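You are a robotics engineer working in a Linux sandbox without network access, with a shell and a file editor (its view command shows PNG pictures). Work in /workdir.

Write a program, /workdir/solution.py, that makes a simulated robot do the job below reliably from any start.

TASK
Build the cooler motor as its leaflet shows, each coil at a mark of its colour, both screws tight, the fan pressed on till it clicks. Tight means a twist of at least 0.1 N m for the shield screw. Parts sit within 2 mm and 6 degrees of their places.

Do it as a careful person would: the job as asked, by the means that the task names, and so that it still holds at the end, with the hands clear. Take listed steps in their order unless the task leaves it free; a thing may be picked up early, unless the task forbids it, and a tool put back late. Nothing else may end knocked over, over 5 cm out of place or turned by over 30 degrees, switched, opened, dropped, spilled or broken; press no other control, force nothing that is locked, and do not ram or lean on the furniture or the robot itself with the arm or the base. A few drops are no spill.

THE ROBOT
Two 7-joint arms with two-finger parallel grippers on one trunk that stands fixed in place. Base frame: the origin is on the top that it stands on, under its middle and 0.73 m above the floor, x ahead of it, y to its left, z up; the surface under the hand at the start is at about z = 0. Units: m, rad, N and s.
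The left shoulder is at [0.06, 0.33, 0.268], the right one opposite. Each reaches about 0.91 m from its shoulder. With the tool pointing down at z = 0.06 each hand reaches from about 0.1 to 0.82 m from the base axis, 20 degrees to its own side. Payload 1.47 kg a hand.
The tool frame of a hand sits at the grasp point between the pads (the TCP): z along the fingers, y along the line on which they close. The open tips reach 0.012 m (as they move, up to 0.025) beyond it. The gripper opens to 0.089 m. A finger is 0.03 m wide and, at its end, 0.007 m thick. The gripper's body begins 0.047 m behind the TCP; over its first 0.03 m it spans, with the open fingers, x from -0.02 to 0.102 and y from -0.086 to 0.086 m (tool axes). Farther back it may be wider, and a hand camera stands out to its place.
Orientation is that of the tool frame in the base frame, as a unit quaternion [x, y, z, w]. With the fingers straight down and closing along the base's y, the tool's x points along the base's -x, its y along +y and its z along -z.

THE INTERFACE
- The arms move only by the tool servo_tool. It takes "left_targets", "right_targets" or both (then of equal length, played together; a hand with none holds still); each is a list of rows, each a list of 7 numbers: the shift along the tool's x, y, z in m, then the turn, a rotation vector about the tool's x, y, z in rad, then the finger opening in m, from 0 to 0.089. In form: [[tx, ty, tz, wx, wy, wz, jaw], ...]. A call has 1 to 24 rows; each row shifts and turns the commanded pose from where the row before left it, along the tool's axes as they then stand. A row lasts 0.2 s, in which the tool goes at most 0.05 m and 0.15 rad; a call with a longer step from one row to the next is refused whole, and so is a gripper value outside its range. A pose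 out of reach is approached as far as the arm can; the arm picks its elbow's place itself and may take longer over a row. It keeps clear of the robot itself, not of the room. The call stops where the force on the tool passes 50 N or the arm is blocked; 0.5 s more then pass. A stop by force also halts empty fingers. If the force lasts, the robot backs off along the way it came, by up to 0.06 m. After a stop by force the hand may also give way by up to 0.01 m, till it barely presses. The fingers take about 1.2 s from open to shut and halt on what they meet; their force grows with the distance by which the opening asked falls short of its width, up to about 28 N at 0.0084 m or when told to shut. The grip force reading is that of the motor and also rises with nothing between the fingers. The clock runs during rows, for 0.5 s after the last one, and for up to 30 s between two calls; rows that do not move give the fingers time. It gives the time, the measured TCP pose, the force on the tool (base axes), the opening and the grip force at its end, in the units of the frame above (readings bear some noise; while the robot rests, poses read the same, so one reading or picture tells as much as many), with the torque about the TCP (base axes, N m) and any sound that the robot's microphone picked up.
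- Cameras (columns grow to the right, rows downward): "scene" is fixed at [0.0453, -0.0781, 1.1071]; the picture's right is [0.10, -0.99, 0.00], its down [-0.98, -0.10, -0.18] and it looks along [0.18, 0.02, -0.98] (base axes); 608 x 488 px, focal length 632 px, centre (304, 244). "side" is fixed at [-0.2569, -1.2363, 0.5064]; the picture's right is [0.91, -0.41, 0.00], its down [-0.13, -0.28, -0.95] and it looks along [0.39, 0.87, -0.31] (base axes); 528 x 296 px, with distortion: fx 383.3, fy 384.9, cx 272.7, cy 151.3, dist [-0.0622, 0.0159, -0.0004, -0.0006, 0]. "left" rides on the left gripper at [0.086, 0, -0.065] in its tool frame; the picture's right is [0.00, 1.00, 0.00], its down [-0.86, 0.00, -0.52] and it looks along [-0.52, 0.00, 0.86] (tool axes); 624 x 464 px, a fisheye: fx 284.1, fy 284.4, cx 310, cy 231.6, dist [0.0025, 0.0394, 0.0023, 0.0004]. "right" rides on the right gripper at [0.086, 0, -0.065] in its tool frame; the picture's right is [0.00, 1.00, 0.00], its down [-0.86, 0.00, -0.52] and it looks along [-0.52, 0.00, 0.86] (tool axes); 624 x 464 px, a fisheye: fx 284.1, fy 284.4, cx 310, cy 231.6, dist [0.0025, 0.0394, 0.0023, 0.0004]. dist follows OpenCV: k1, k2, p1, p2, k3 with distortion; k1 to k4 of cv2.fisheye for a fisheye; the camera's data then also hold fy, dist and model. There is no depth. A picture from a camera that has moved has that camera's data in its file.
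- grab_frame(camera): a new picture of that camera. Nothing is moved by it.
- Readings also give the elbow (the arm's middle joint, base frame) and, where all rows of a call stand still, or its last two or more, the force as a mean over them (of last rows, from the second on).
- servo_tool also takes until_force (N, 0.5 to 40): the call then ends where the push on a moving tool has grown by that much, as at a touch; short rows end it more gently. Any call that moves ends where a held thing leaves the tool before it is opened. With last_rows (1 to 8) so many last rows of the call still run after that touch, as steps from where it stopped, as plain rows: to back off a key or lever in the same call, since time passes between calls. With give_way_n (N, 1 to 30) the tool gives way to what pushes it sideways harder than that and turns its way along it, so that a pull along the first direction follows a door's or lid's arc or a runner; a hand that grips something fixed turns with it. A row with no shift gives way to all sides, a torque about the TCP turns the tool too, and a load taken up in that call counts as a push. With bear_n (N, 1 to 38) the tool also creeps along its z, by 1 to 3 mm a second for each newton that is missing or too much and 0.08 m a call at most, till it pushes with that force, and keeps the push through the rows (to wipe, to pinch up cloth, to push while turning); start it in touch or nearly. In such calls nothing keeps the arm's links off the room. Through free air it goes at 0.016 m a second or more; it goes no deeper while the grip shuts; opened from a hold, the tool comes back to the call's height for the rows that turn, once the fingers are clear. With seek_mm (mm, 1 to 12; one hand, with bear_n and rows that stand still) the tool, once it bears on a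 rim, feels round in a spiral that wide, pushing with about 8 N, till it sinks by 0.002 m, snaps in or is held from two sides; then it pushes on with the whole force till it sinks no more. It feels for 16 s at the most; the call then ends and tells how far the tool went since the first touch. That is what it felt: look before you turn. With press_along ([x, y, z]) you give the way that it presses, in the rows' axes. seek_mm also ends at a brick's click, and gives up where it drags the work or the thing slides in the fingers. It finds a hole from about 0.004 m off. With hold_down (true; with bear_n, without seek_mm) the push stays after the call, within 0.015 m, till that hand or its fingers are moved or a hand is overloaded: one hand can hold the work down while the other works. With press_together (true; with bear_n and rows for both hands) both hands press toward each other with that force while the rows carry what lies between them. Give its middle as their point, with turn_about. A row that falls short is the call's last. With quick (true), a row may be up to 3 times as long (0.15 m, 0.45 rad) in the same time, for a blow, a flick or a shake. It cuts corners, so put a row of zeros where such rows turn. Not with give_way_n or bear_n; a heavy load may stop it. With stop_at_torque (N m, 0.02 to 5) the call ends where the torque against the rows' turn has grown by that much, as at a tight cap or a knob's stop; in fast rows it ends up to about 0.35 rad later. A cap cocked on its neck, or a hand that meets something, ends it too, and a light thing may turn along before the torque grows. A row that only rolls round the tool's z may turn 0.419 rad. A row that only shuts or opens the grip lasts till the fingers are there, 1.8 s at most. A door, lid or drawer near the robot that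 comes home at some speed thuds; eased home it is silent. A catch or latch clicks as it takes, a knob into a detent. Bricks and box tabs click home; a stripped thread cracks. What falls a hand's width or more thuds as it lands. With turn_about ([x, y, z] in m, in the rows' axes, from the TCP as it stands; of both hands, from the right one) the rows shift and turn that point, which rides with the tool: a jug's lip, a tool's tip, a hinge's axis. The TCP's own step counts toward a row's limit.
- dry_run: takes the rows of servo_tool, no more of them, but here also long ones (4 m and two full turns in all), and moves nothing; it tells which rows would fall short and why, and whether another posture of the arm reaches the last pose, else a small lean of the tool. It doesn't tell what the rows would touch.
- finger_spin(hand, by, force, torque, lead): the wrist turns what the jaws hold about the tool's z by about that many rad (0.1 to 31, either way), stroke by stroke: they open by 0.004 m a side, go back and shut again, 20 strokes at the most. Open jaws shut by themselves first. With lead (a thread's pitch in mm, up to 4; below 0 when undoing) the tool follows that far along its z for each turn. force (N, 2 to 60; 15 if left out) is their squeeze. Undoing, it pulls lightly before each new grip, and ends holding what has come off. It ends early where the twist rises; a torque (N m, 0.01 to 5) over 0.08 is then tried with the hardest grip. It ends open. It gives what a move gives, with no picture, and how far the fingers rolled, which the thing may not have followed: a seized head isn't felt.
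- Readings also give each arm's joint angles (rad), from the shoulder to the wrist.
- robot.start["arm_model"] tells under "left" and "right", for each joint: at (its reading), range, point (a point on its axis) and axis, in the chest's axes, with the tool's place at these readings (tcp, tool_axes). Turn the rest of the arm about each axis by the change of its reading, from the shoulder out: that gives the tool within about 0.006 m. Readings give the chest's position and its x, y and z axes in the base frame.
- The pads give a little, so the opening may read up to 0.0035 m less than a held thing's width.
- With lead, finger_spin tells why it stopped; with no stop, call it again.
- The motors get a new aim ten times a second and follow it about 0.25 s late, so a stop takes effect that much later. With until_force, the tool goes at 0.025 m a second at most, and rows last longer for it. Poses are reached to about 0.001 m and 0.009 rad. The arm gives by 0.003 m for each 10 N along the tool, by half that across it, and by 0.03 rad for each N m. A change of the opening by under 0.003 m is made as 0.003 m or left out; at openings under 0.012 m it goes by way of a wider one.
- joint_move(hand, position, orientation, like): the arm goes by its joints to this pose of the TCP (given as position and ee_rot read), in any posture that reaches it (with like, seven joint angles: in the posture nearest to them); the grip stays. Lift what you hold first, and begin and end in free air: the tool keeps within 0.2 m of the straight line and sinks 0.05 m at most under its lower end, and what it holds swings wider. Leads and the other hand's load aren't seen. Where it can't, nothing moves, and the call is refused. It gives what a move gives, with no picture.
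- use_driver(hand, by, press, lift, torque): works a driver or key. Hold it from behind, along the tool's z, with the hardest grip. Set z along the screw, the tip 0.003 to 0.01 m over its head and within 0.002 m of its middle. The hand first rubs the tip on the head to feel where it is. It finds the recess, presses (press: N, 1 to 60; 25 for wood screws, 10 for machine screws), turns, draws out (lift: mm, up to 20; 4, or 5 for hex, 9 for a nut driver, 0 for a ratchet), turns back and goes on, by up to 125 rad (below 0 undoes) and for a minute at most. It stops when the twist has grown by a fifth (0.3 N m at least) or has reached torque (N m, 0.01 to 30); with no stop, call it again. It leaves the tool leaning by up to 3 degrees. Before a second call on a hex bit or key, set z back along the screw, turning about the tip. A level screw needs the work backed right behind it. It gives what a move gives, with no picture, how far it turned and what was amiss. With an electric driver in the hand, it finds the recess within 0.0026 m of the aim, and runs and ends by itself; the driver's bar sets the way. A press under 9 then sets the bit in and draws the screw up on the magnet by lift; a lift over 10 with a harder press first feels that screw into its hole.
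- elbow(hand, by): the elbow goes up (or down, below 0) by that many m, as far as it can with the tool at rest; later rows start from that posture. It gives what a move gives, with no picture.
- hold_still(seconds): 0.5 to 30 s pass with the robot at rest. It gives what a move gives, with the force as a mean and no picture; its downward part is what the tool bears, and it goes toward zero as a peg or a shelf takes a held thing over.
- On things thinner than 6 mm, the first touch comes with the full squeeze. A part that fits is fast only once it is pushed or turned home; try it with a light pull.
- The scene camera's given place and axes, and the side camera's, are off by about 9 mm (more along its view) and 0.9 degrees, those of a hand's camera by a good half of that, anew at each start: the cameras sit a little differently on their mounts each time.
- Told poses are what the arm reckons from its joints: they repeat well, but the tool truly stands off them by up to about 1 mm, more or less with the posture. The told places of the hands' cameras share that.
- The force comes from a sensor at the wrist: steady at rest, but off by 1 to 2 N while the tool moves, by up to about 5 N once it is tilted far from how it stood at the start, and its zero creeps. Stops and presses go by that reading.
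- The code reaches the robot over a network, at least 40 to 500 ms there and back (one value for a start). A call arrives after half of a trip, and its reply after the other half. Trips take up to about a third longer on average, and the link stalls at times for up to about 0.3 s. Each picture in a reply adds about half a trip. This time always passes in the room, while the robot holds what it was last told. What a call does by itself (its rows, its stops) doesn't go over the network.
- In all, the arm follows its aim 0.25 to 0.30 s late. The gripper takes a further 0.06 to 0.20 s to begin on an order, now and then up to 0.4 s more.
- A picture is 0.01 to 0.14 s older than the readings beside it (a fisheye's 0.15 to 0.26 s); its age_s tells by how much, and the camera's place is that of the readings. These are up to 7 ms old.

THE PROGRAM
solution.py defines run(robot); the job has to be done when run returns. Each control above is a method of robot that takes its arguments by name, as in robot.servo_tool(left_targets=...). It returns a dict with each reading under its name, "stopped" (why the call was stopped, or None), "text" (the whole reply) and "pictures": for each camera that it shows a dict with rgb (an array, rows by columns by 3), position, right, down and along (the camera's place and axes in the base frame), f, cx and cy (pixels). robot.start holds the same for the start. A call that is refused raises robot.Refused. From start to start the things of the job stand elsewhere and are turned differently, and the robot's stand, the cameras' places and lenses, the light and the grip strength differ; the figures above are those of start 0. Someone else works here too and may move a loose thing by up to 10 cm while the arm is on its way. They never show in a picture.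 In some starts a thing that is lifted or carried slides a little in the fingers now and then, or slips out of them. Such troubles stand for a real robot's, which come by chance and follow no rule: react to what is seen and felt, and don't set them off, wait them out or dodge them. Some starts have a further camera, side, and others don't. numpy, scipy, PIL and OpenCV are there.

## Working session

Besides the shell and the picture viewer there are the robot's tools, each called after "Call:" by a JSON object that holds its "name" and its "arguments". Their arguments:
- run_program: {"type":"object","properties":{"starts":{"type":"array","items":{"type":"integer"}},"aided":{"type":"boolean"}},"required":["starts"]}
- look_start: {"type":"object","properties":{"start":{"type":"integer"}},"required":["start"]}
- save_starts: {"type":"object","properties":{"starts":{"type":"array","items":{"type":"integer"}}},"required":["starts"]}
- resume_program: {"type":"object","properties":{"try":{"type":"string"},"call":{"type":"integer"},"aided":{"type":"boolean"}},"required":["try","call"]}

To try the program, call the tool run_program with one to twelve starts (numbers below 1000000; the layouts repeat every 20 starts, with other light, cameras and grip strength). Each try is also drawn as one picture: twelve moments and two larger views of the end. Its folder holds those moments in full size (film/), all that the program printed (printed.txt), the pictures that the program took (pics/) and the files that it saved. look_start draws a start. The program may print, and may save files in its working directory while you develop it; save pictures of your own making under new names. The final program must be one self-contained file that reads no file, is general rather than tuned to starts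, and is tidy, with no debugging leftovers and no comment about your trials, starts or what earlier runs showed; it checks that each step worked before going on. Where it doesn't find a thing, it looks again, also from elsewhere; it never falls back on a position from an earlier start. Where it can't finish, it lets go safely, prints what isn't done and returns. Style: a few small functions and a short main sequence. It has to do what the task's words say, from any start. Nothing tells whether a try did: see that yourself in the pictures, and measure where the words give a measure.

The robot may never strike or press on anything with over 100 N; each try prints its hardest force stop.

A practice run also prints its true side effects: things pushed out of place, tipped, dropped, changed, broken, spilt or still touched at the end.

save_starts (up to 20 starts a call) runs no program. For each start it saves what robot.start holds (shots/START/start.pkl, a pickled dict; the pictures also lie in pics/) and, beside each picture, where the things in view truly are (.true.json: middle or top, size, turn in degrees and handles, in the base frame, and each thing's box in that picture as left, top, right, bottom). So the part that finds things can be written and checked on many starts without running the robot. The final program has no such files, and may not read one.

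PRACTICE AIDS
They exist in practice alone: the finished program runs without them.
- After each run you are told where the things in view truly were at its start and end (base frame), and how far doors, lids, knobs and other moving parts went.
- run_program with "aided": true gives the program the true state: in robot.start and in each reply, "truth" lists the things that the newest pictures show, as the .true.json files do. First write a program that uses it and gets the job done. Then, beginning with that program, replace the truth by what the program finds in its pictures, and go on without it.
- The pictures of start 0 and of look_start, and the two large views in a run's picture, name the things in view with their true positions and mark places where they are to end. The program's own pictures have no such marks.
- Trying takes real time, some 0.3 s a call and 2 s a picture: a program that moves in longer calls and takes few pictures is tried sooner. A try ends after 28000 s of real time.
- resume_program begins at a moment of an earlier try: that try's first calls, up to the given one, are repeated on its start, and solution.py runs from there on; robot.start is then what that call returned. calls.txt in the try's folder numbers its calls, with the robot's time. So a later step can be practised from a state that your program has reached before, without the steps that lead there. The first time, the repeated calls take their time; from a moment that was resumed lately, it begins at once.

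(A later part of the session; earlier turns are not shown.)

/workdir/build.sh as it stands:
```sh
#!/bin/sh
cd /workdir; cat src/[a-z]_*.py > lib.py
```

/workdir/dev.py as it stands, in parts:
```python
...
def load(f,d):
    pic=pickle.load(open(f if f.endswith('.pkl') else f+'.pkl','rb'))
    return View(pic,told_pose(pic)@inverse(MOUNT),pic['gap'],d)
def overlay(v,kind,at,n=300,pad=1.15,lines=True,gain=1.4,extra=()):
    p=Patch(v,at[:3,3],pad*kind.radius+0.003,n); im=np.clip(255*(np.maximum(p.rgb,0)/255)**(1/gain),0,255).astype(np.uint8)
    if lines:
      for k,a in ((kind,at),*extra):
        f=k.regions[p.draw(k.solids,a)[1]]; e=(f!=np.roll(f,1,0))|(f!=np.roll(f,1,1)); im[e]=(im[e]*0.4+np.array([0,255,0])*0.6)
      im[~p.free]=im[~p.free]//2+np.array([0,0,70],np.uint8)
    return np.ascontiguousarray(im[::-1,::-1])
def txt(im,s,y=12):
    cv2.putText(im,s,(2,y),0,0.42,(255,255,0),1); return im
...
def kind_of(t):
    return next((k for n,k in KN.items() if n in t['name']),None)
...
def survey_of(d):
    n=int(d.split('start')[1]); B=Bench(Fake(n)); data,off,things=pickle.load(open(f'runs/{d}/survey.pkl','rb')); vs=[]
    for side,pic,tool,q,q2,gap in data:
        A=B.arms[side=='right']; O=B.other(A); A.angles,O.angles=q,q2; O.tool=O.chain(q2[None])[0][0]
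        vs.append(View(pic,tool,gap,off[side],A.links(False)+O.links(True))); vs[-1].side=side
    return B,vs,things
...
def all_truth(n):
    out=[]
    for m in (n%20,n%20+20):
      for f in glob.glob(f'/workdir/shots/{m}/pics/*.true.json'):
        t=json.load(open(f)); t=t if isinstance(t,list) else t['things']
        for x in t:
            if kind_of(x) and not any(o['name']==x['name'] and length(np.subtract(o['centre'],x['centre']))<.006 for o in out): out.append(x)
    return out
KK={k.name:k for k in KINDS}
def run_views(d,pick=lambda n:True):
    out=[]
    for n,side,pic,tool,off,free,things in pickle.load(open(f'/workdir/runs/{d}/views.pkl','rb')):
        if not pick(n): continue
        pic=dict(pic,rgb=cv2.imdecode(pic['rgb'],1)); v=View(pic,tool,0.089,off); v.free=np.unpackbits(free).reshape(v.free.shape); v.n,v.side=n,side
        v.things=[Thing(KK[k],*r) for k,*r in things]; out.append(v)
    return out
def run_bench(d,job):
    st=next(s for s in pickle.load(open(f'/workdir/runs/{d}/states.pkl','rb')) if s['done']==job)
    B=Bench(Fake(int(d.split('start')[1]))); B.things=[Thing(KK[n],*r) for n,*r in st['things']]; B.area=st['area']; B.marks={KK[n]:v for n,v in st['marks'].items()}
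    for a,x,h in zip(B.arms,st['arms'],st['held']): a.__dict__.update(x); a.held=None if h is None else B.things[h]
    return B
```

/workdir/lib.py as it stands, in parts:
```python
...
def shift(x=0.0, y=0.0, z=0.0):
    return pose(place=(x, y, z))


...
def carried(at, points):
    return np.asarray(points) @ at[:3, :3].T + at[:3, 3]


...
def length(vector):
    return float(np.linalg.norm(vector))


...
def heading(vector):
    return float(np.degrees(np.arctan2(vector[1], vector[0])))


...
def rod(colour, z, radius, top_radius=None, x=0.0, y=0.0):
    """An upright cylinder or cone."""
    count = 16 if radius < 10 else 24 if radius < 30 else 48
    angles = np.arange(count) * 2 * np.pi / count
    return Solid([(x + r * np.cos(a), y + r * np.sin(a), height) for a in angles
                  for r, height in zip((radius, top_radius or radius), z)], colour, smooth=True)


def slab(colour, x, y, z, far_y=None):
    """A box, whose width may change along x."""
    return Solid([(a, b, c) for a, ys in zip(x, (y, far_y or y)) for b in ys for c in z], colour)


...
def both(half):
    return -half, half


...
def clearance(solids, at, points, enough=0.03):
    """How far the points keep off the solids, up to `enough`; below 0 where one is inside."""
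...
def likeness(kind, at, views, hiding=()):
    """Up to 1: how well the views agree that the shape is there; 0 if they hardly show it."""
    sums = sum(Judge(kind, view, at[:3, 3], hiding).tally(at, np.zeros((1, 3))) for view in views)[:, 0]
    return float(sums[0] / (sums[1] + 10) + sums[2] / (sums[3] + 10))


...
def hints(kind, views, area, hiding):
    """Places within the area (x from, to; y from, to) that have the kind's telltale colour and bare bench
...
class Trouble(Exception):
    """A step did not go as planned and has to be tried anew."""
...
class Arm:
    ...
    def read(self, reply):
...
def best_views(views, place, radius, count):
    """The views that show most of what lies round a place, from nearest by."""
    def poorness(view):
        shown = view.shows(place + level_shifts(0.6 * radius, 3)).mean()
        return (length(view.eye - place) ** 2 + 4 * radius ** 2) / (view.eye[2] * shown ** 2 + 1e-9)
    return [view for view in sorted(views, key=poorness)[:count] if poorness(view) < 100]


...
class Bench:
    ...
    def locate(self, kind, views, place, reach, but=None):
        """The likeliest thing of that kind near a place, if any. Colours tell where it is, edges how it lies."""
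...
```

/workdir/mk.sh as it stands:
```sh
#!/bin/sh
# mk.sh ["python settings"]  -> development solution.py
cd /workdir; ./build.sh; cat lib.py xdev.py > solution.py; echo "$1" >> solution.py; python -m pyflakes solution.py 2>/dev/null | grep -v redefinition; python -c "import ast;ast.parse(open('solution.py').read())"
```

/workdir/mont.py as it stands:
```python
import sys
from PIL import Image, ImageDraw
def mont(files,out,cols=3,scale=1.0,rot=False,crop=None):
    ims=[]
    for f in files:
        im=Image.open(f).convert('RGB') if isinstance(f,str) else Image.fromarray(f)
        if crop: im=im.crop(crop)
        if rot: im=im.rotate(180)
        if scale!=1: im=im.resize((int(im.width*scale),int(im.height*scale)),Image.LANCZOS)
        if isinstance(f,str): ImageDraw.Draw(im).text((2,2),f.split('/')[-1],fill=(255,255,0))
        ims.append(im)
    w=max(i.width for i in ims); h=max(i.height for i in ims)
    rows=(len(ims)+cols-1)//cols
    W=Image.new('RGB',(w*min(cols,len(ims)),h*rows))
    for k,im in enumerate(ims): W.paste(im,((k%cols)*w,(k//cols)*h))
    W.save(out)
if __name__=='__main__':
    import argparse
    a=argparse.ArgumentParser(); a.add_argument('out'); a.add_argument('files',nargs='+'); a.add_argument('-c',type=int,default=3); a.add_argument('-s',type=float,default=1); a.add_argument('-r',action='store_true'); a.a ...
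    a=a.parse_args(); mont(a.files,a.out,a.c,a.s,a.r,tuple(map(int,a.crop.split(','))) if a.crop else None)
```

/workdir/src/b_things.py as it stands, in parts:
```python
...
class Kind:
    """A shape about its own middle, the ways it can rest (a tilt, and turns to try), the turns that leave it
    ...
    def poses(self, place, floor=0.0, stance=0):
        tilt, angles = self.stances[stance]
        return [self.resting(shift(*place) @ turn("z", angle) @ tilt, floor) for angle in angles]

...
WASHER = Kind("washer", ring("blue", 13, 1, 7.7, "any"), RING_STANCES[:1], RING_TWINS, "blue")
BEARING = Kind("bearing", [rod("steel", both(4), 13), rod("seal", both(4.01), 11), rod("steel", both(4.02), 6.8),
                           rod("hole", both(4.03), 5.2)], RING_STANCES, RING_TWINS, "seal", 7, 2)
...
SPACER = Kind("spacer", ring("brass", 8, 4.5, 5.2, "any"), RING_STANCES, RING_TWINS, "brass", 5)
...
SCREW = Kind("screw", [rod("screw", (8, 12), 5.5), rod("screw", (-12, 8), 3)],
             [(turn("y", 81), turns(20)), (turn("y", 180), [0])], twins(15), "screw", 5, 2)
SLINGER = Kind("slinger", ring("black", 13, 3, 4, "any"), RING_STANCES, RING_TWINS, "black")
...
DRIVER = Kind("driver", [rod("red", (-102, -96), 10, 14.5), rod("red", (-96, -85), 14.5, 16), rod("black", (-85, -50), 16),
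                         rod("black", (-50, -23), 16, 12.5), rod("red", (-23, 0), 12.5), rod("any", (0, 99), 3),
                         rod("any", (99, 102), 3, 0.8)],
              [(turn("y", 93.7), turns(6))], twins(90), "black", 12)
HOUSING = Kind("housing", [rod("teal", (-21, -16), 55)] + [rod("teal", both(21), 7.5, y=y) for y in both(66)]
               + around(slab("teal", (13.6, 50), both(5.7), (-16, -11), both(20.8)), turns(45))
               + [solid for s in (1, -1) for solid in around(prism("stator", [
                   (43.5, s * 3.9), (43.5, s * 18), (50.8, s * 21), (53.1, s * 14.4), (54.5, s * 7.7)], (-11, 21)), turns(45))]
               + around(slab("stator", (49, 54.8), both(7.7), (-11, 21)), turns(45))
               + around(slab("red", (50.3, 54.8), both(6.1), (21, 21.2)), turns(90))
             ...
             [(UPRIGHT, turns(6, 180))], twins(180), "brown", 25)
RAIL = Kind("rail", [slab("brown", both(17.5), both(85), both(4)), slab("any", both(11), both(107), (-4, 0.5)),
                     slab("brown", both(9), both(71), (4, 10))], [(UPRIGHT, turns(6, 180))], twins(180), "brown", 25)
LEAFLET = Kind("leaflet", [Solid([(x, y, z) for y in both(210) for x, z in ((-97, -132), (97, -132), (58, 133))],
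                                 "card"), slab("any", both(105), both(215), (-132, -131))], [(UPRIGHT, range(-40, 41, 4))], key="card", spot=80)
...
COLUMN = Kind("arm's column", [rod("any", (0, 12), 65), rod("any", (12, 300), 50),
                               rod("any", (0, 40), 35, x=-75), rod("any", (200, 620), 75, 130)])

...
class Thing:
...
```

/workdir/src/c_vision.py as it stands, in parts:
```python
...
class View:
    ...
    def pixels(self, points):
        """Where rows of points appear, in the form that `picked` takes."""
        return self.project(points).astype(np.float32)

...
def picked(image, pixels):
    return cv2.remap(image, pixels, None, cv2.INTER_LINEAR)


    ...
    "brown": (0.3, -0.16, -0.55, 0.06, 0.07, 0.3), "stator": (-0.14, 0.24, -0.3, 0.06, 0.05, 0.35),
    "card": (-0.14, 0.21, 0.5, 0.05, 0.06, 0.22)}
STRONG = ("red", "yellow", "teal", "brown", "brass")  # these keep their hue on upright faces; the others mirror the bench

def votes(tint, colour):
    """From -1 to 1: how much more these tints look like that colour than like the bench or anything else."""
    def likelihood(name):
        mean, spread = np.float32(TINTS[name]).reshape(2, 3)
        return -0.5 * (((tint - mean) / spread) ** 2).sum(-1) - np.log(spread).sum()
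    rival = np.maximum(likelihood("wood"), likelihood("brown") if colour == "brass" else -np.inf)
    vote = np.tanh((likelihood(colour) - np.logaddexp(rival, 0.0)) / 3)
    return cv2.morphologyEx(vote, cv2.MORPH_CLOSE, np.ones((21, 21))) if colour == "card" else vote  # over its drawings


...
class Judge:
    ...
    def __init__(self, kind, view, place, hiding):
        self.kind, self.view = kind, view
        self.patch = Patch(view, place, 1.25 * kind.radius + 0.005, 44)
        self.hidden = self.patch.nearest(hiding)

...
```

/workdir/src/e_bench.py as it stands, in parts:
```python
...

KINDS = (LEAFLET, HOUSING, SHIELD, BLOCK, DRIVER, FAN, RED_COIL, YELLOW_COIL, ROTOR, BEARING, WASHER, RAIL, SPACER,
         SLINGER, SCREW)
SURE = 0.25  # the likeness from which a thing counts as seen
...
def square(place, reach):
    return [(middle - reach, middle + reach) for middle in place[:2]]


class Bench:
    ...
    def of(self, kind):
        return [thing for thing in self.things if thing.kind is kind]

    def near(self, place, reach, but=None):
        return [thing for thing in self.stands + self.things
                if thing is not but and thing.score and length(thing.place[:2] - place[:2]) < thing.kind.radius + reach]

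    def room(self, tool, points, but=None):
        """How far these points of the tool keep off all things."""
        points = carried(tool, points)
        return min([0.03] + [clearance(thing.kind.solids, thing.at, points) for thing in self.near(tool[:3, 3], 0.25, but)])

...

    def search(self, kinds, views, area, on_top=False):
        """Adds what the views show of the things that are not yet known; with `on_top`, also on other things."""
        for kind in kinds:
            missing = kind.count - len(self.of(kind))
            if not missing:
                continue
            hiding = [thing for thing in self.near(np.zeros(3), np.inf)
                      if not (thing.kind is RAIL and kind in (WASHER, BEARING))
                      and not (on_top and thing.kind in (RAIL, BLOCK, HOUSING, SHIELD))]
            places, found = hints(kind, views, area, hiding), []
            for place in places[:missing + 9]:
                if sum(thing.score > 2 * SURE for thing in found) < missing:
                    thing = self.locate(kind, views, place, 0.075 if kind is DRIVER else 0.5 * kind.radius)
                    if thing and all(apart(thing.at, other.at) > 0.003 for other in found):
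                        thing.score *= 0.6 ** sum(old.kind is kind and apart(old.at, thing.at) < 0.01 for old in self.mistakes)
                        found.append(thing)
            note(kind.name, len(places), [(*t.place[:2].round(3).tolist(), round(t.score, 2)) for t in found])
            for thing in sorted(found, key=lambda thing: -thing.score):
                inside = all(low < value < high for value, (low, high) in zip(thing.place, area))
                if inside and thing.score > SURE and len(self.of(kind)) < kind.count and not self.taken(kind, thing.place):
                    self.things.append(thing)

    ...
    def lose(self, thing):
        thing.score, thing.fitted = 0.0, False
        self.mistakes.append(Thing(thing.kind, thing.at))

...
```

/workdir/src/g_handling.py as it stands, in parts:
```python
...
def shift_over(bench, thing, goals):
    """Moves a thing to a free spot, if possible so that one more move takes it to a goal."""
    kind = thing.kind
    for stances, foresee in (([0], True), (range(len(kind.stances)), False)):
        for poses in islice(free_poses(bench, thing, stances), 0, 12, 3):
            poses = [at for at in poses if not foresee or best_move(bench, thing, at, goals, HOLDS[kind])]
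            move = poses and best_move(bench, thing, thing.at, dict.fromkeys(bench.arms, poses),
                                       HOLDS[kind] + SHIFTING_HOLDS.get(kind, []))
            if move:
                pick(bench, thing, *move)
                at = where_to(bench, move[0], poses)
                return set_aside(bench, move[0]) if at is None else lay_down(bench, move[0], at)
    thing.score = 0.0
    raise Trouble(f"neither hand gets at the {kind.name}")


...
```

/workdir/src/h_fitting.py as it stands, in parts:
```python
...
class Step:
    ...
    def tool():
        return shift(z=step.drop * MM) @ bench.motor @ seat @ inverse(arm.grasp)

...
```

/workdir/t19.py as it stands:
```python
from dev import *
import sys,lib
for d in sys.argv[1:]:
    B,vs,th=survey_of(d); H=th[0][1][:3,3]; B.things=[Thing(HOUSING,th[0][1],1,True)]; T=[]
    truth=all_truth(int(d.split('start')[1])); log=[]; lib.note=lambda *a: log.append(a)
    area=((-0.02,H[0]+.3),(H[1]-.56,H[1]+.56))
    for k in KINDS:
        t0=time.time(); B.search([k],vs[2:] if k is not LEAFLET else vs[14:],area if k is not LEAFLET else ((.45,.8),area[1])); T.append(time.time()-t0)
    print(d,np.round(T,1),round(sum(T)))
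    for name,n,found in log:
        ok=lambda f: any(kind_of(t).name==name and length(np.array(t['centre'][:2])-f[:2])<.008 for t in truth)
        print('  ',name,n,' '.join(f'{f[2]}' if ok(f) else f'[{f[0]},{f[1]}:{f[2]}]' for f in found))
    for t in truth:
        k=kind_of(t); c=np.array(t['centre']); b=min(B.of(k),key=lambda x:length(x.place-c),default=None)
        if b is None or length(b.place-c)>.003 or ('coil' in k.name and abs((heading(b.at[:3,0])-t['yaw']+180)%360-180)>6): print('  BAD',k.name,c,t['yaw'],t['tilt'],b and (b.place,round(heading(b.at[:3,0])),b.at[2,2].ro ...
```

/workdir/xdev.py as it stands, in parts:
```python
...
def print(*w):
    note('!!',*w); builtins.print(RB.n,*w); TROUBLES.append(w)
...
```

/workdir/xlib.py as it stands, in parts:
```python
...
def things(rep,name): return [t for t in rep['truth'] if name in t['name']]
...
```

```bash
cd /workdir; python - <<'E'
p='src/b_things.py'; s=open(p).read()
s=s.replace(''', rod("any", (200, 620), 75, 130)])''','''])
SHOULDER = [rod("any", (150, 620), 85, 150)]  # what the hands keep out of, over each column''')
open(p,'w').write(s)
p='src/e_bench.py'; s=open(p).read()
s=s.replace('''        return min([0.03] + [clearance(thing.kind.solids, thing.at, points) for thing in self.near(tool[:3, 3], 0.25, but)])''','''        return min([clearance(SHOULDER, shift(*arm.base), points) for arm in self.arms]
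                   + [clearance(thing.kind.solids, thing.at, points) for thing in self.near(tool[:3, 3], 0.25, but)])''')
open(p,'w').write(s)
E
./build.sh; cat > t27.py <<'E'
from dev import *
import sys,lib
for d in sys.argv[1:]:
    B=run_bench(d,1); n1=next(s['n'] for s in pickle.load(open(f'runs/{d}/states.pkl','rb')) if s['done']==1)
    vs=run_views(d,lambda n:0<n<=n1)
    for v in vs: v.offset=B.arms[v.side=='right'].offset
    B.things=B.things[:1]; H=B.things[0]
    truth=all_truth(int(d.split('start')[1])); log=[]; lib.note=lambda *a: log.append(a); T=[]
    for k in KINDS:
        t0=time.time(); B.search([k],vs if k is not LEAFLET else vs[12:],B.area if k is not LEAFLET else square(H.place,.45)); T.append(time.time()-t0)
    print(d,np.round(T,1),round(sum(T)))
    for name,n,found in log:
        ok=lambda f: any(kind_of(t).name==name and length(np.array(t['centre'][:2])-f[:2])<.008 for t in truth)
        print('  ',name,n,' '.join(f'{f[2]}' if ok(f) else f'[{f[0]},{f[1]}:{f[2]}]' for f in found))
    for t in truth:
        k=kind_of(t); c=np.array(t['centre']); b=min(B.of(k),key=lambda x:length(x.place-c),default=None)
        if b is None or length(b.place-c)>.003 or ('coil' in k.name and abs((heading(b.at[:3,0])-t['yaw']+180)%360-180)>6): print('  BAD',k.name,c,t['yaw'],t['tilt'],b and (b.place,round(heading(b.at[:3,0])),b.at[2,2].round(2)))
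E
(python t27.py 021_start0 > o1.txt 2>&1 &) ; python t19.py 020_start2 020_start16 ; cat o1.txt
```

```text
020_start2 [ 4.6  0.   6.8  4.5  8.5  2.3 12.5 10.   2.5  4.9  2.5 14.1  4.5  1.9  6.8] 87
   leaflet 1 [0.627,0.01:0.82]
   shield 1 0.79
   block 2 [0.444,-0.23:0.81]
   driver 16 [0.324,-0.261:0.59]
   fan 3 [0.533,0.377:0.68]
   red coil 7 0.44 0.49 0.55 0.45
   yellow coil 5 0.6 0.48 0.53 0.46
   rotor 10 0.89
   bearing 9 0.39 0.39
   washer 2 0.34
   rail 3 [0.24,-0.248:0.38] [0.24,-0.235:0.54]
   spacer 8 0.45 [0.052,-0.014:0.07]
   slinger 6 0.7
   screw 14 [0.387,-0.162:0.53] 0.41 [0.314,-0.184:0.01] [0.316,-0.2:0.28] [0.224,0.565:-0.0] [0.32,-0.229:0.25] [0.366,0.059:0.28] [0.386,-0.035:0.33] [0.342,-0.042:0.2] [0.239,-0.33:0.11]
020_start16 [3.7 0.  4.  2.3 4.8 1.6 6.2 6.5 3.5 5.1 1.3 8.5 1.6 1.1 5. ] 55
   leaflet 1 [0.627,-0.089:0.88]
   shield 1 0.82
   block 2 [0.444,-0.33:0.83]
   driver 16 [0.332,-0.424:0.64]
   fan 4 [0.33,0.267:0.81]
   red coil 5 0.63 0.6 0.56 0.4
   yellow coil 6 0.46 0.61 0.63 0.48
   rotor 11 0.78
   bearing 11 0.18 0.41 [0.229,-0.019:0.22]
   washer 2 0.33 [0.229,-0.02:0.16]
   rail 4 [0.24,-0.333:0.27]
   spacer 8 0.53
   slinger 5 0.8
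   screw 21 [0.437,-0.198:0.8] 0.38 [0.235,-0.329:0.13] [0.129,0.399:-0.07] [0.139,0.478:-0.52] [0.132,0.432:0.0] [0.239,-0.426:0.14] [0.332,-0.386:-0.11]
  BAD bearing [ 0.24  -0.327  0.018] -90.0 0 (array([ 0.2388, -0.3833,  0.018 ]), -17, np.float64(1.0))
  BAD red coil [0.183 0.327 0.02 ] 11.0 0 (array([0.1823, 0.324 , 0.0199]), 16, np.float64(1.0))
021_start0 [ 4.8  0.   3.9  4.9  6.5  1.7 16.9  8.3  2.9  5.3  2.4 24.5  5.6  1.3  6.4] 95
   leaflet 5 [0.626,-0.09:0.84]
   shield 1 0.87
   block 2 [0.445,-0.328:0.81]
   driver 14 [0.316,-0.422:0.64]
   fan 4 [0.403,0.285:0.8]
   red coil 10 0.58 0.51 0.4 0.4 [0.044,0.021:0.08] [0.427,-0.38:-0.05]
   yellow coil 5 0.63 0.52 0.51 0.58
   rotor 11 0.78
   bearing 8 0.31 0.31
   washer 4 0.26
   rail 3 [0.241,-0.349:0.3] [0.241,-0.342:0.44]
   spacer 6 0.38 [0.243,-0.234:0.09]
   slinger 5 0.68
   screw 13 [0.241,-0.229:0.07] 0.25 [0.395,-0.453:0.34] [0.067,0.019:0.27] [0.278,-0.564:-0.06]
  BAD screw [ 0.334 -0.278  0.004] 94.0 81 (array([ 0.3947, -0.4529,  0.0048]), -88, np.float64(0.18))
```

```bash
cd /workdir; cat > t28.py <<'E'
from dev import *
import sys,lib
lib.note=lambda *a: None
def get(d):
    if d.startswith('020'):
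        B,vs,th=survey_of(d); H=th[0][1][:3,3]; B.things=[Thing(HOUSING,th[0][1],1,True)]; B.area=((-0.02,H[0]+.3),(H[1]-.56,H[1]+.56)); vs=vs[2:]
    else:
        B=run_bench(d,1); n1=next(s['n'] for s in pickle.load(open(f'runs/{d}/states.pkl','rb')) if s['done']==1)
        vs=run_views(d,lambda n:0<n<=n1); B.things=B.things[:1]
        for v in vs: v.offset=B.arms[v.side=='right'].offset
    import os
    f=f'cache_{d}.pkl'
    if os.path.exists(f): B.things=[Thing(KK[k],*r) for k,*r in pickle.load(open(f,'rb'))]
    else:
        B.search([LEAFLET],vs[12:],square(B.things[0].place,.45)); B.search(KINDS[:-1],vs,B.area); pickle.dump([(t.kind.name,t.at,t.score,t.fitted) for t in B.things],open(f,'wb'))
    return B,vs
if __name__=='__main__':
  for d in sys.argv[1:]:
    B,vs=get(d); ims=[]
    places=hints(SCREW,vs,B.area,B.near(np.zeros(3),np.inf))
    for p in places[:12]:
        t=B.locate(SCREW,vs,p,0.5*SCREW.radius); v=best_views(vs,p,SCREW.radius,3)
        at=t.at if t else SCREW.poses(p)[0]
        ims.append(np.vstack([txt(txt(overlay(w,SCREW,at,130,1.5,lines=t is not None),f'{p[0]:.3f} {p[1]:.3f}'),f'{likeness(SCREW,at,[w],B.near(p,.08)):.2f} d{length(w.eye-p):.2f}',124) for w in (v+v)[:2]]))
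    cv2.imwrite(f'v/s_{d}.png',np.hstack(ims+[np.zeros_like(ims[0])]*(12-len(ims)))[...,::-1])
E
(python t28.py 021_start0 020_start13 020_start3 > o1.txt 2>&1 &) ; python t28.py 020_start2 020_start16; sleep 45; cat o1.txt; python -c "
import cv2,numpy as np,glob
cv2.imwrite('v/a.jpg',np.vstack([cv2.imread(f) for f in sorted(glob.glob('v/s_0*.png'))]),[1,88]); print(sorted(glob.glob('v/s_0*.png')))"
```

```text
['v/s_020_start13.png', 'v/s_020_start16.png', 'v/s_020_start2.png', 'v/s_021_start0.png']
```

View /workdir/v/a.jpg

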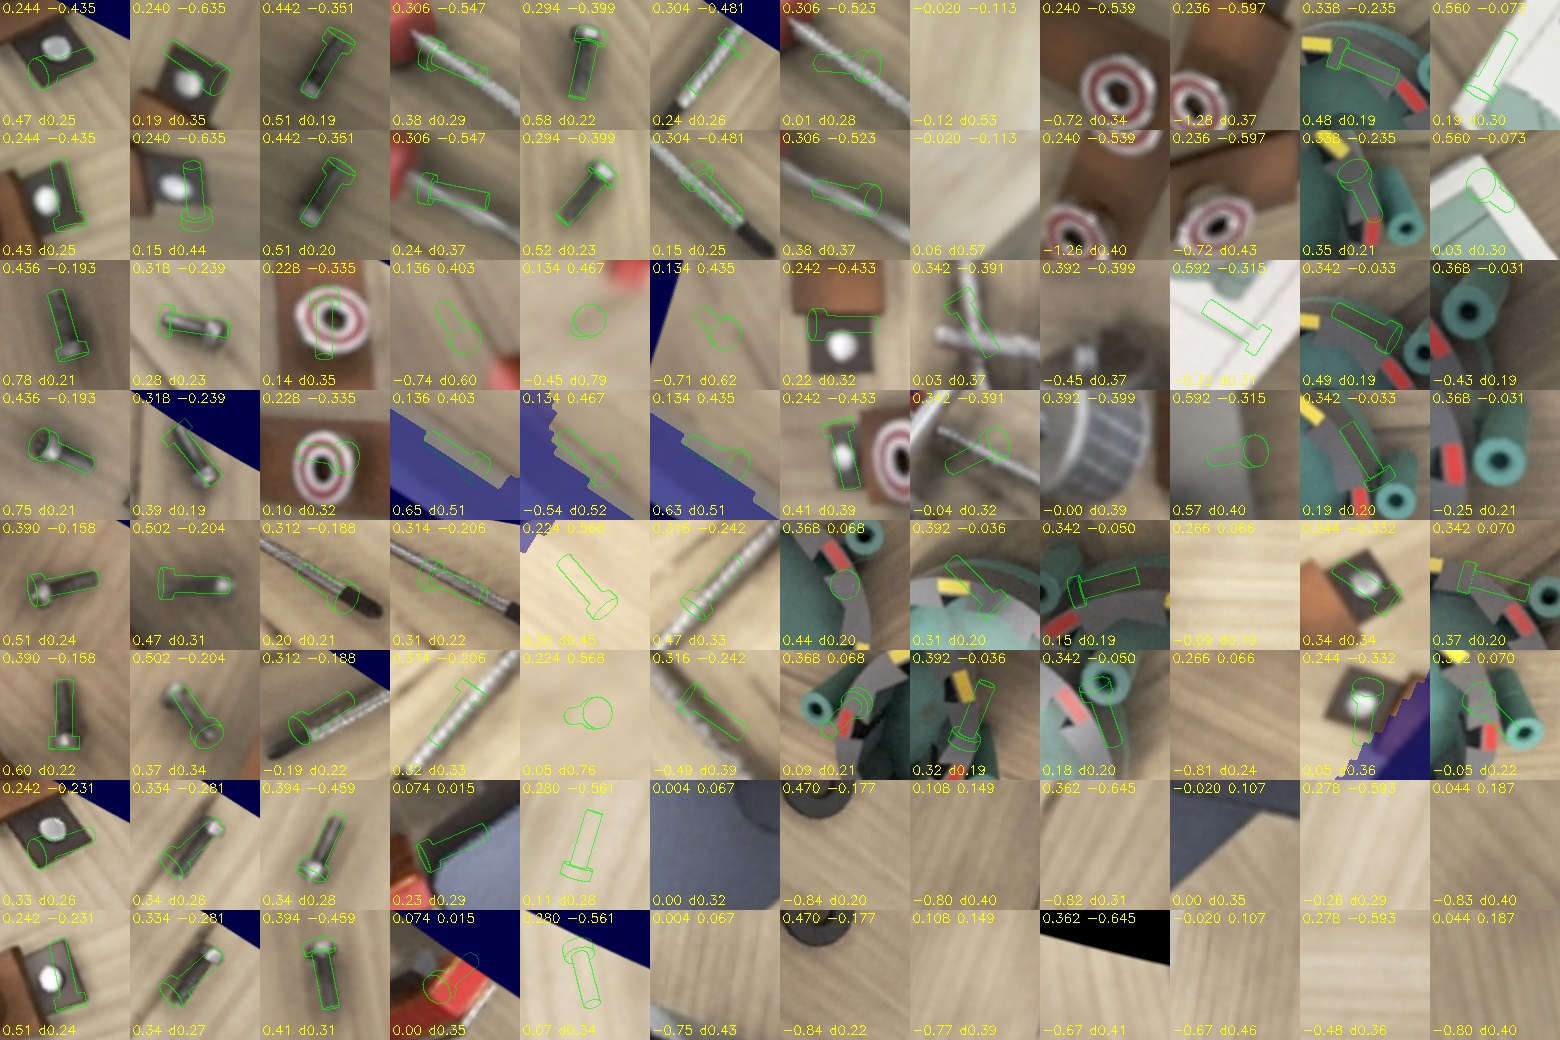

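```bash
cd /workdir; cat > t29.py <<'E'
from t28 import *
ims=[]
for d in sys.argv[1:]:
    B,vs=get(d); H=B.things[0].place; R=B.of(RAIL); at=shift(H[0]-.115,H[1]-.245,.004); print(d,R and (R[0].place-at[:3,3],heading(R[0].at[:3,0])))
    for v in best_views(vs,at[:3,3],RAIL.radius,2): ims.append(txt(overlay(v,RAIL,at,480,1.05),f'{likeness(RAIL,at,[v]):.2f} d{length(v.eye-at[:3,3]):.2f}'))
mont(ims,'v/a.jpg',3)
E
python t29.py 021_start0 020_start13 020_start2
```

```text
021_start0 (array([ 0.0016, -0.0079, -0.0004]), 0.10970323989926126)
020_start13 []
020_start2 (array([ 0.0012,  0.    , -0.0012]), 0.18860757910415088)
```

View /workdir/v/a.jpg

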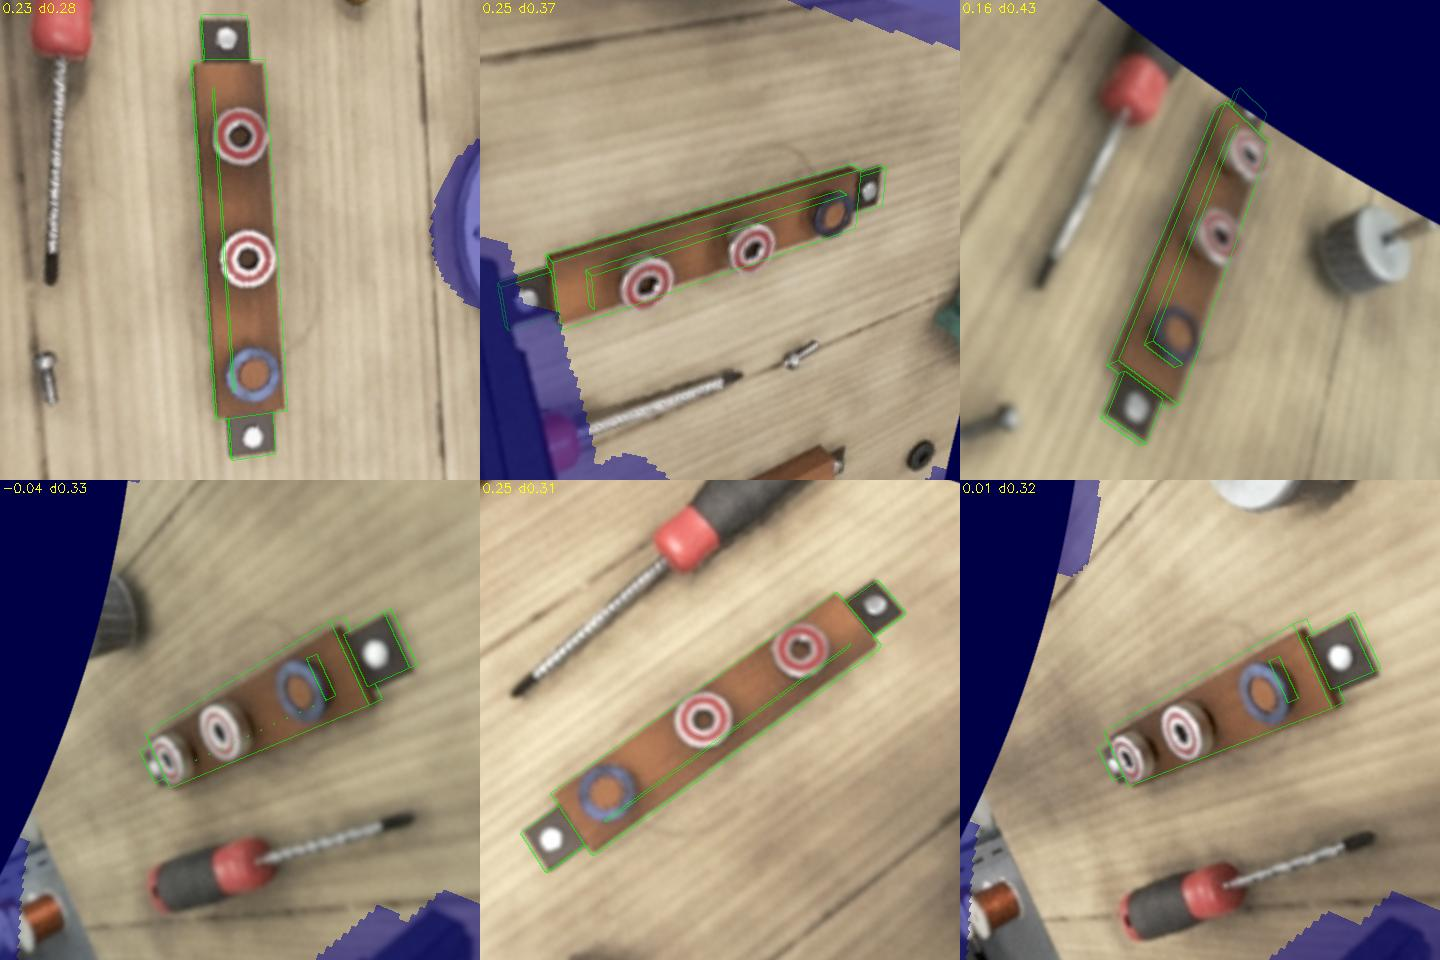

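```bash
cd /workdir; python - <<'E'
p='src/b_things.py'; s=open(p).read()
s=s.replace('''slab("any", both(11), both(107), (-4, 0.5)),
                     slab("brown", both(9), both(71), (4, 10))]''','''slab("tab", both(11), both(107), (-4, 0.5)),
                     slab("any", both(9), both(71), (4, 10))]''')
open(p,'w').write(s)
p='src/c_vision.py'; s=open(p).read()
s=s.replace('''"card": (-0.14''','''"tab": (-0.03, 0.14, -0.7, 0.08, 0.08, 0.6), "card": (-0.14''')
s=s.replace("1.25 * kind.radius + 0.005, 44)","1.25 * kind.radius + 0.005, 80 if kind in (RAIL, DRIVER) else 44)")
open(p,'w').write(s)
E
./build.sh; cat > t30.py <<'E'
from t28 import *
for d in sys.argv[1:]:
    B,vs=get(d); H=B.things[0].place; at=shift(H[0]-.115,H[1]-.245,.004); B.things=[t for t in B.things if t.kind not in(RAIL,SPACER,SLINGER)]
    print(d,[(t.kind.name,(t.place-at[:3,3]).round(3),round(t.score,2)) for t in B.things if t.kind in(WASHER,BEARING)])
    lib.note=print; t0=time.time(); B.search([RAIL],vs,B.area); R=B.of(RAIL); print('   ',R and (R[0].place-at[:3,3],heading(R[0].at[:3,0])),time.time()-t0)
    v=best_views(vs,at[:3,3],RAIL.radius,3); print('    at truth',likeness(RAIL,at,v,B.near(at[:3,3],.08,R[0] if R else None)), picked(v[0].tint,v[0].pixels(carried(at,[[(x,y,0) for x in both(.008) for y in both(.097)]]))).mean(1))
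E
(python t30.py 021_start0 020_start13 > o1.txt 2>&1 &) ; python t30.py 020_start2 020_start16 020_start3; cat o1.txt
```

```text
020_start2 [('bearing', array([0.001, 0.008, 0.014]), 0.39), ('bearing', array([ 0.002, -0.048,  0.014]), 0.39), ('washer', array([0.001, 0.063, 0.011]), 0.34)]
rail 3 [(0.24, -0.235, 0.53)]
    (array([ 0.0012, -0.    , -0.0015]), 0.20781666815562547) 7.452927112579346
    at truth 0.46515825308004033 [[-0.0034  0.1184 -0.7643]]
020_start16 [('bearing', array([-0.   , -0.048,  0.014]), 0.41), ('washer', array([0.001, 0.063, 0.011]), 0.33)]
rail 4 [(0.24, -0.333, 0.39)]
    (array([ 0.0011,  0.0027, -0.0003]), 0.12746679538747346) 14.437646865844727
    at truth 0.41868366714523847 [[-0.0207  0.1802 -0.8975]]
020_start3 []
rail 2 [(0.189, -0.185, 0.29)]
    (array([-0.0007, -0.0001, -0.0004]), -0.41964702934951426) 4.761416912078857
    at truth 0.3329049701354886 [[-0.0005  0.1005 -0.6711]]
021_start0 [('bearing', array([-0.   , -0.048,  0.014]), 0.31), ('bearing', array([0.   , 0.008, 0.014]), 0.31), ('washer', array([0.   , 0.063, 0.011]), 0.26)]
rail 3 [(0.241, -0.332, 0.45)]
    (array([ 0.0012,  0.0019, -0.0005]), -0.06063289992138138) 15.565383672714233
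    at truth 0.46186584498580097 [[ 0.0228  0.1653 -0.7196]]
020_start13 []
rail 2 [(0.238, -0.536, 0.14)]
    [] 7.168419122695923
    at truth 0.2893150827755008 [[-0.0203  0.071  -0.617 ]]
```

```bash
cd /workdir; python - <<'E'
p='src/b_things.py'; s=open(p).read()
s=s.replace('''RAIL = Kind("rail", [slab("brown", both(17.5), both(85), both(4)),''','''RAIL = Kind("rail", [slab("laden", both(17.5), both(85), both(4)),''').replace('''slab("any", both(9), both(71), (4, 10))]''','''slab("laden", both(9), both(71), (4, 10))]''')
open(p,'w').write(s)
p='src/c_vision.py'; s=open(p).read()
s=s.replace('''    rival = np.maximum(''','''    if colour == "laden":  # the rail, with or without its rings
        return np.max([votes(tint, name) for name in ("brown", "seal", "blue", "steel")], axis=0)
    rival = np.maximum(''').replace('''"brown", "brass")  #''','''"brown", "laden", "brass")  #''')
open(p,'w').write(s)
p='src/e_bench.py'; s=open(p).read()
s=s.replace("ROTOR, BEARING, WASHER, RAIL, SPACER,","ROTOR, RAIL, BEARING, WASHER, SPACER,")
open(p,'w').write(s)
E
./build.sh; cat > t30.py <<'E'
from t28 import *
for d in sys.argv[1:]:
    lib.note=lambda *a:None
    B,vs=get(d); H=B.things[0].place; at=shift(H[0]-.115,H[1]-.245,.004); B.things=[t for t in B.things if t.kind not in(RAIL,SPACER,SLINGER,WASHER,BEARING)]
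    print(d); lib.note=print; t0=time.time(); B.search([RAIL],vs,B.area); R=B.of(RAIL); print('   ',R and (R[0].place-at[:3,3],heading(R[0].at[:3,0])),time.time()-t0)
    v=best_views(vs,at[:3,3],RAIL.radius,3); print('    at truth',likeness(RAIL,at,v,B.near(at[:3,3],.08,R[0] if R else None)))
    B.search([BEARING,WASHER,SPACER,SLINGER,SCREW],vs,B.area)
    print([(t.kind.name,(t.place-at[:3,3]).round(3),round(t.score,2)) for t in B.things if t.kind in(WASHER,BEARING)])
E
(python t30.py 021_start0 020_start13 > o1.txt 2>&1 &) ; python t30.py 020_start2 020_start16 020_start3; cat o1.txt
```

```text
020_start2
rail 2 [(0.24, -0.235, 0.65)]
    (array([ 0.0009,  0.0001, -0.001 ]), 0.28290514841434755) 7.589566469192505
    at truth 0.6278125147688248
bearing 9 [(0.24, -0.227, 0.62), (0.241, -0.283, 0.66)]
washer 2 [(0.239, -0.172, 0.62)]
spacer 8 [(0.227, 0.01, 0.45), (0.052, -0.014, 0.07)]
slinger 6 [(0.464, -0.047, 0.7)]
screw 14 [(0.387, -0.162, 0.53), (0.497, -0.201, 0.41), (0.314, -0.184, 0.01), (0.316, -0.2, 0.28), (0.224, 0.565, -0.0), (0.32, -0.229, 0.25), (0.366, 0.059, 0.28), (0.386, -0.035, 0.33), (0.342, -0.042, 0.2), (0.239, -0.33, 0.11)]
[('bearing', array([ 0.002, -0.049,  0.013]), 0.66), ('bearing', array([0.001, 0.008, 0.013]), 0.62), ('washer', array([0.   , 0.062, 0.01 ]), 0.62)]
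020_start16
rail 3 [(0.24, -0.333, 0.62)]
    (array([ 0.0012,  0.0027, -0.0003]), 0.14284693549914132) 9.318618297576904
    at truth 0.6514505350755271
bearing 11 [(0.238, -0.329, 0.64), (0.239, -0.383, 0.68)]
washer 2 [(0.24, -0.272, 0.66)]
spacer 7 [(0.187, 0.016, 0.53)]
slinger 5 [(0.229, -0.02, 0.8)]
screw 22 [(0.437, -0.198, 0.8), (0.318, -0.243, 0.38), (0.129, 0.399, -0.07), (0.139, 0.478, -0.52), (0.132, 0.432, 0.0), (0.239, -0.426, 0.14), (0.332, -0.386, -0.11), (0.598, -0.299, 0.51)]
[('bearing', array([-0.   , -0.048,  0.014]), 0.68), ('bearing', array([-0.001,  0.007,  0.014]), 0.64), ('washer', array([0.001, 0.063, 0.011]), 0.66)]
020_start3
rail 2 [(0.19, -0.185, 0.61)]
    (array([-0.0002,  0.    , -0.0006]), -0.6354768465857455) 7.945016622543335
    at truth 0.6171957556372397
bearing 11 [(0.191, -0.178, 0.49), (0.193, -0.235, 0.4), (0.198, -0.088, -0.21), (0.281, -0.261, 0.21)]
washer 3 [(0.19, -0.123, 0.43)]
spacer 7 [(0.096, -0.034, 0.16)]
slinger 5 [(0.094, -0.103, 0.48), (0.35, -0.119, -0.16), (0.276, -0.141, -0.44)]
screw 33 [(0.353, -0.122, 0.42), (0.44, 0.23, 0.4), (0.274, -0.148, 0.29), (0.379, -0.305, 0.2), (0.557, 0.263, -0.32), (0.496, 0.251, -0.14), (0.278, -0.174, 0.45)]
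[('bearing', array([0.001, 0.007, 0.013]), 0.49), ('bearing', array([ 0.003, -0.05 ,  0.013]), 0.4), ('washer', array([0.   , 0.062, 0.01 ]), 0.43)]
021_start0
rail 2 [(0.241, -0.332, 0.66)]
    (array([ 0.0012,  0.0018, -0.0004]), -0.04880895073353103) 8.242808103561401
    at truth 0.6451051519062618
bearing 8 [(0.24, -0.382, 0.62), (0.24, -0.326, 0.6)]
washer 4 [(0.24, -0.271, 0.56)]
spacer 5 [(0.172, -0.457, 0.38)]
slinger 4 [(0.482, -0.154, 0.68)]
screw 12 [(0.335, -0.277, 0.25), (0.395, -0.453, 0.34), (0.067, 0.019, 0.27), (0.278, -0.564, -0.06)]
[('bearing', array([ 0.   , -0.048,  0.014]), 0.62), ('bearing', array([0.   , 0.008, 0.014]), 0.6), ('washer', array([0.   , 0.063, 0.011]), 0.56)]
020_start13
rail 2 [(0.239, -0.536, 0.55)]
    (array([-0.0015,  0.0008, -0.0006]), -1.3125543327224218) 11.585062265396118
    at truth 0.5799816875595314
bearing 11 [(0.24, -0.529, 0.43), (0.306, -0.489, -0.26)]
washer 2 [(0.24, -0.473, 0.43)]
spacer 13 [(0.21, -0.094, 0.35), (0.249, -0.582, -0.38), (0.31, -0.142, 0.14)]
slinger 8 [(0.26, -0.337, 0.72)]
screw 38 [(0.447, -0.353, 0.49), (0.305, -0.539, 0.37), (0.297, -0.395, 0.57), (0.301, -0.49, -0.04), (0.305, -0.53, 0.2), (0.232, -0.583, -0.03), (0.336, -0.243, 0.42), (0.554, -0.078, 0.12), (0.03, 0.04, 0.58)]
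[('bearing', array([-0.   ,  0.007,  0.013]), 0.43), ('washer', array([-0.001,  0.064,  0.01 ]), 0.43)]
```

```bash
cd /workdir; python - <<'E'
p='src/e_bench.py'; s=open(p).read()
s=s.replace('''                if sum(thing.score > 2 * SURE for thing in found) < missing:''','''                if sum(self.merit(thing) > 2 * SURE for thing in found) < missing:''')
s=s.replace('''            for thing in sorted(found, key=lambda thing: -thing.score):''','''            for thing in sorted(found, key=self.merit, reverse=True):''')
s=s.replace('''    def search(self''','''    def merit(self, thing):
        """A find's score; a screw counts less right beside other things, whose edges and shadows look like one."""
        crowded = thing.kind is SCREW and self.room(thing.at, SCREW.corners) < 0.003
        return thing.score / (1 + crowded)

    def search(self''')
open(p,'w').write(s)
p='src/g_handling.py'; s=open(p).read()
s=s.replace('''    thing.score = 0.0
    raise Trouble(f"neither hand''','''    bench.lose(thing)
    raise Trouble(f"neither hand''')
open(p,'w').write(s)
E
./mk.sh "STOP=99; MAXT=8"
```

```text
(no output)
```

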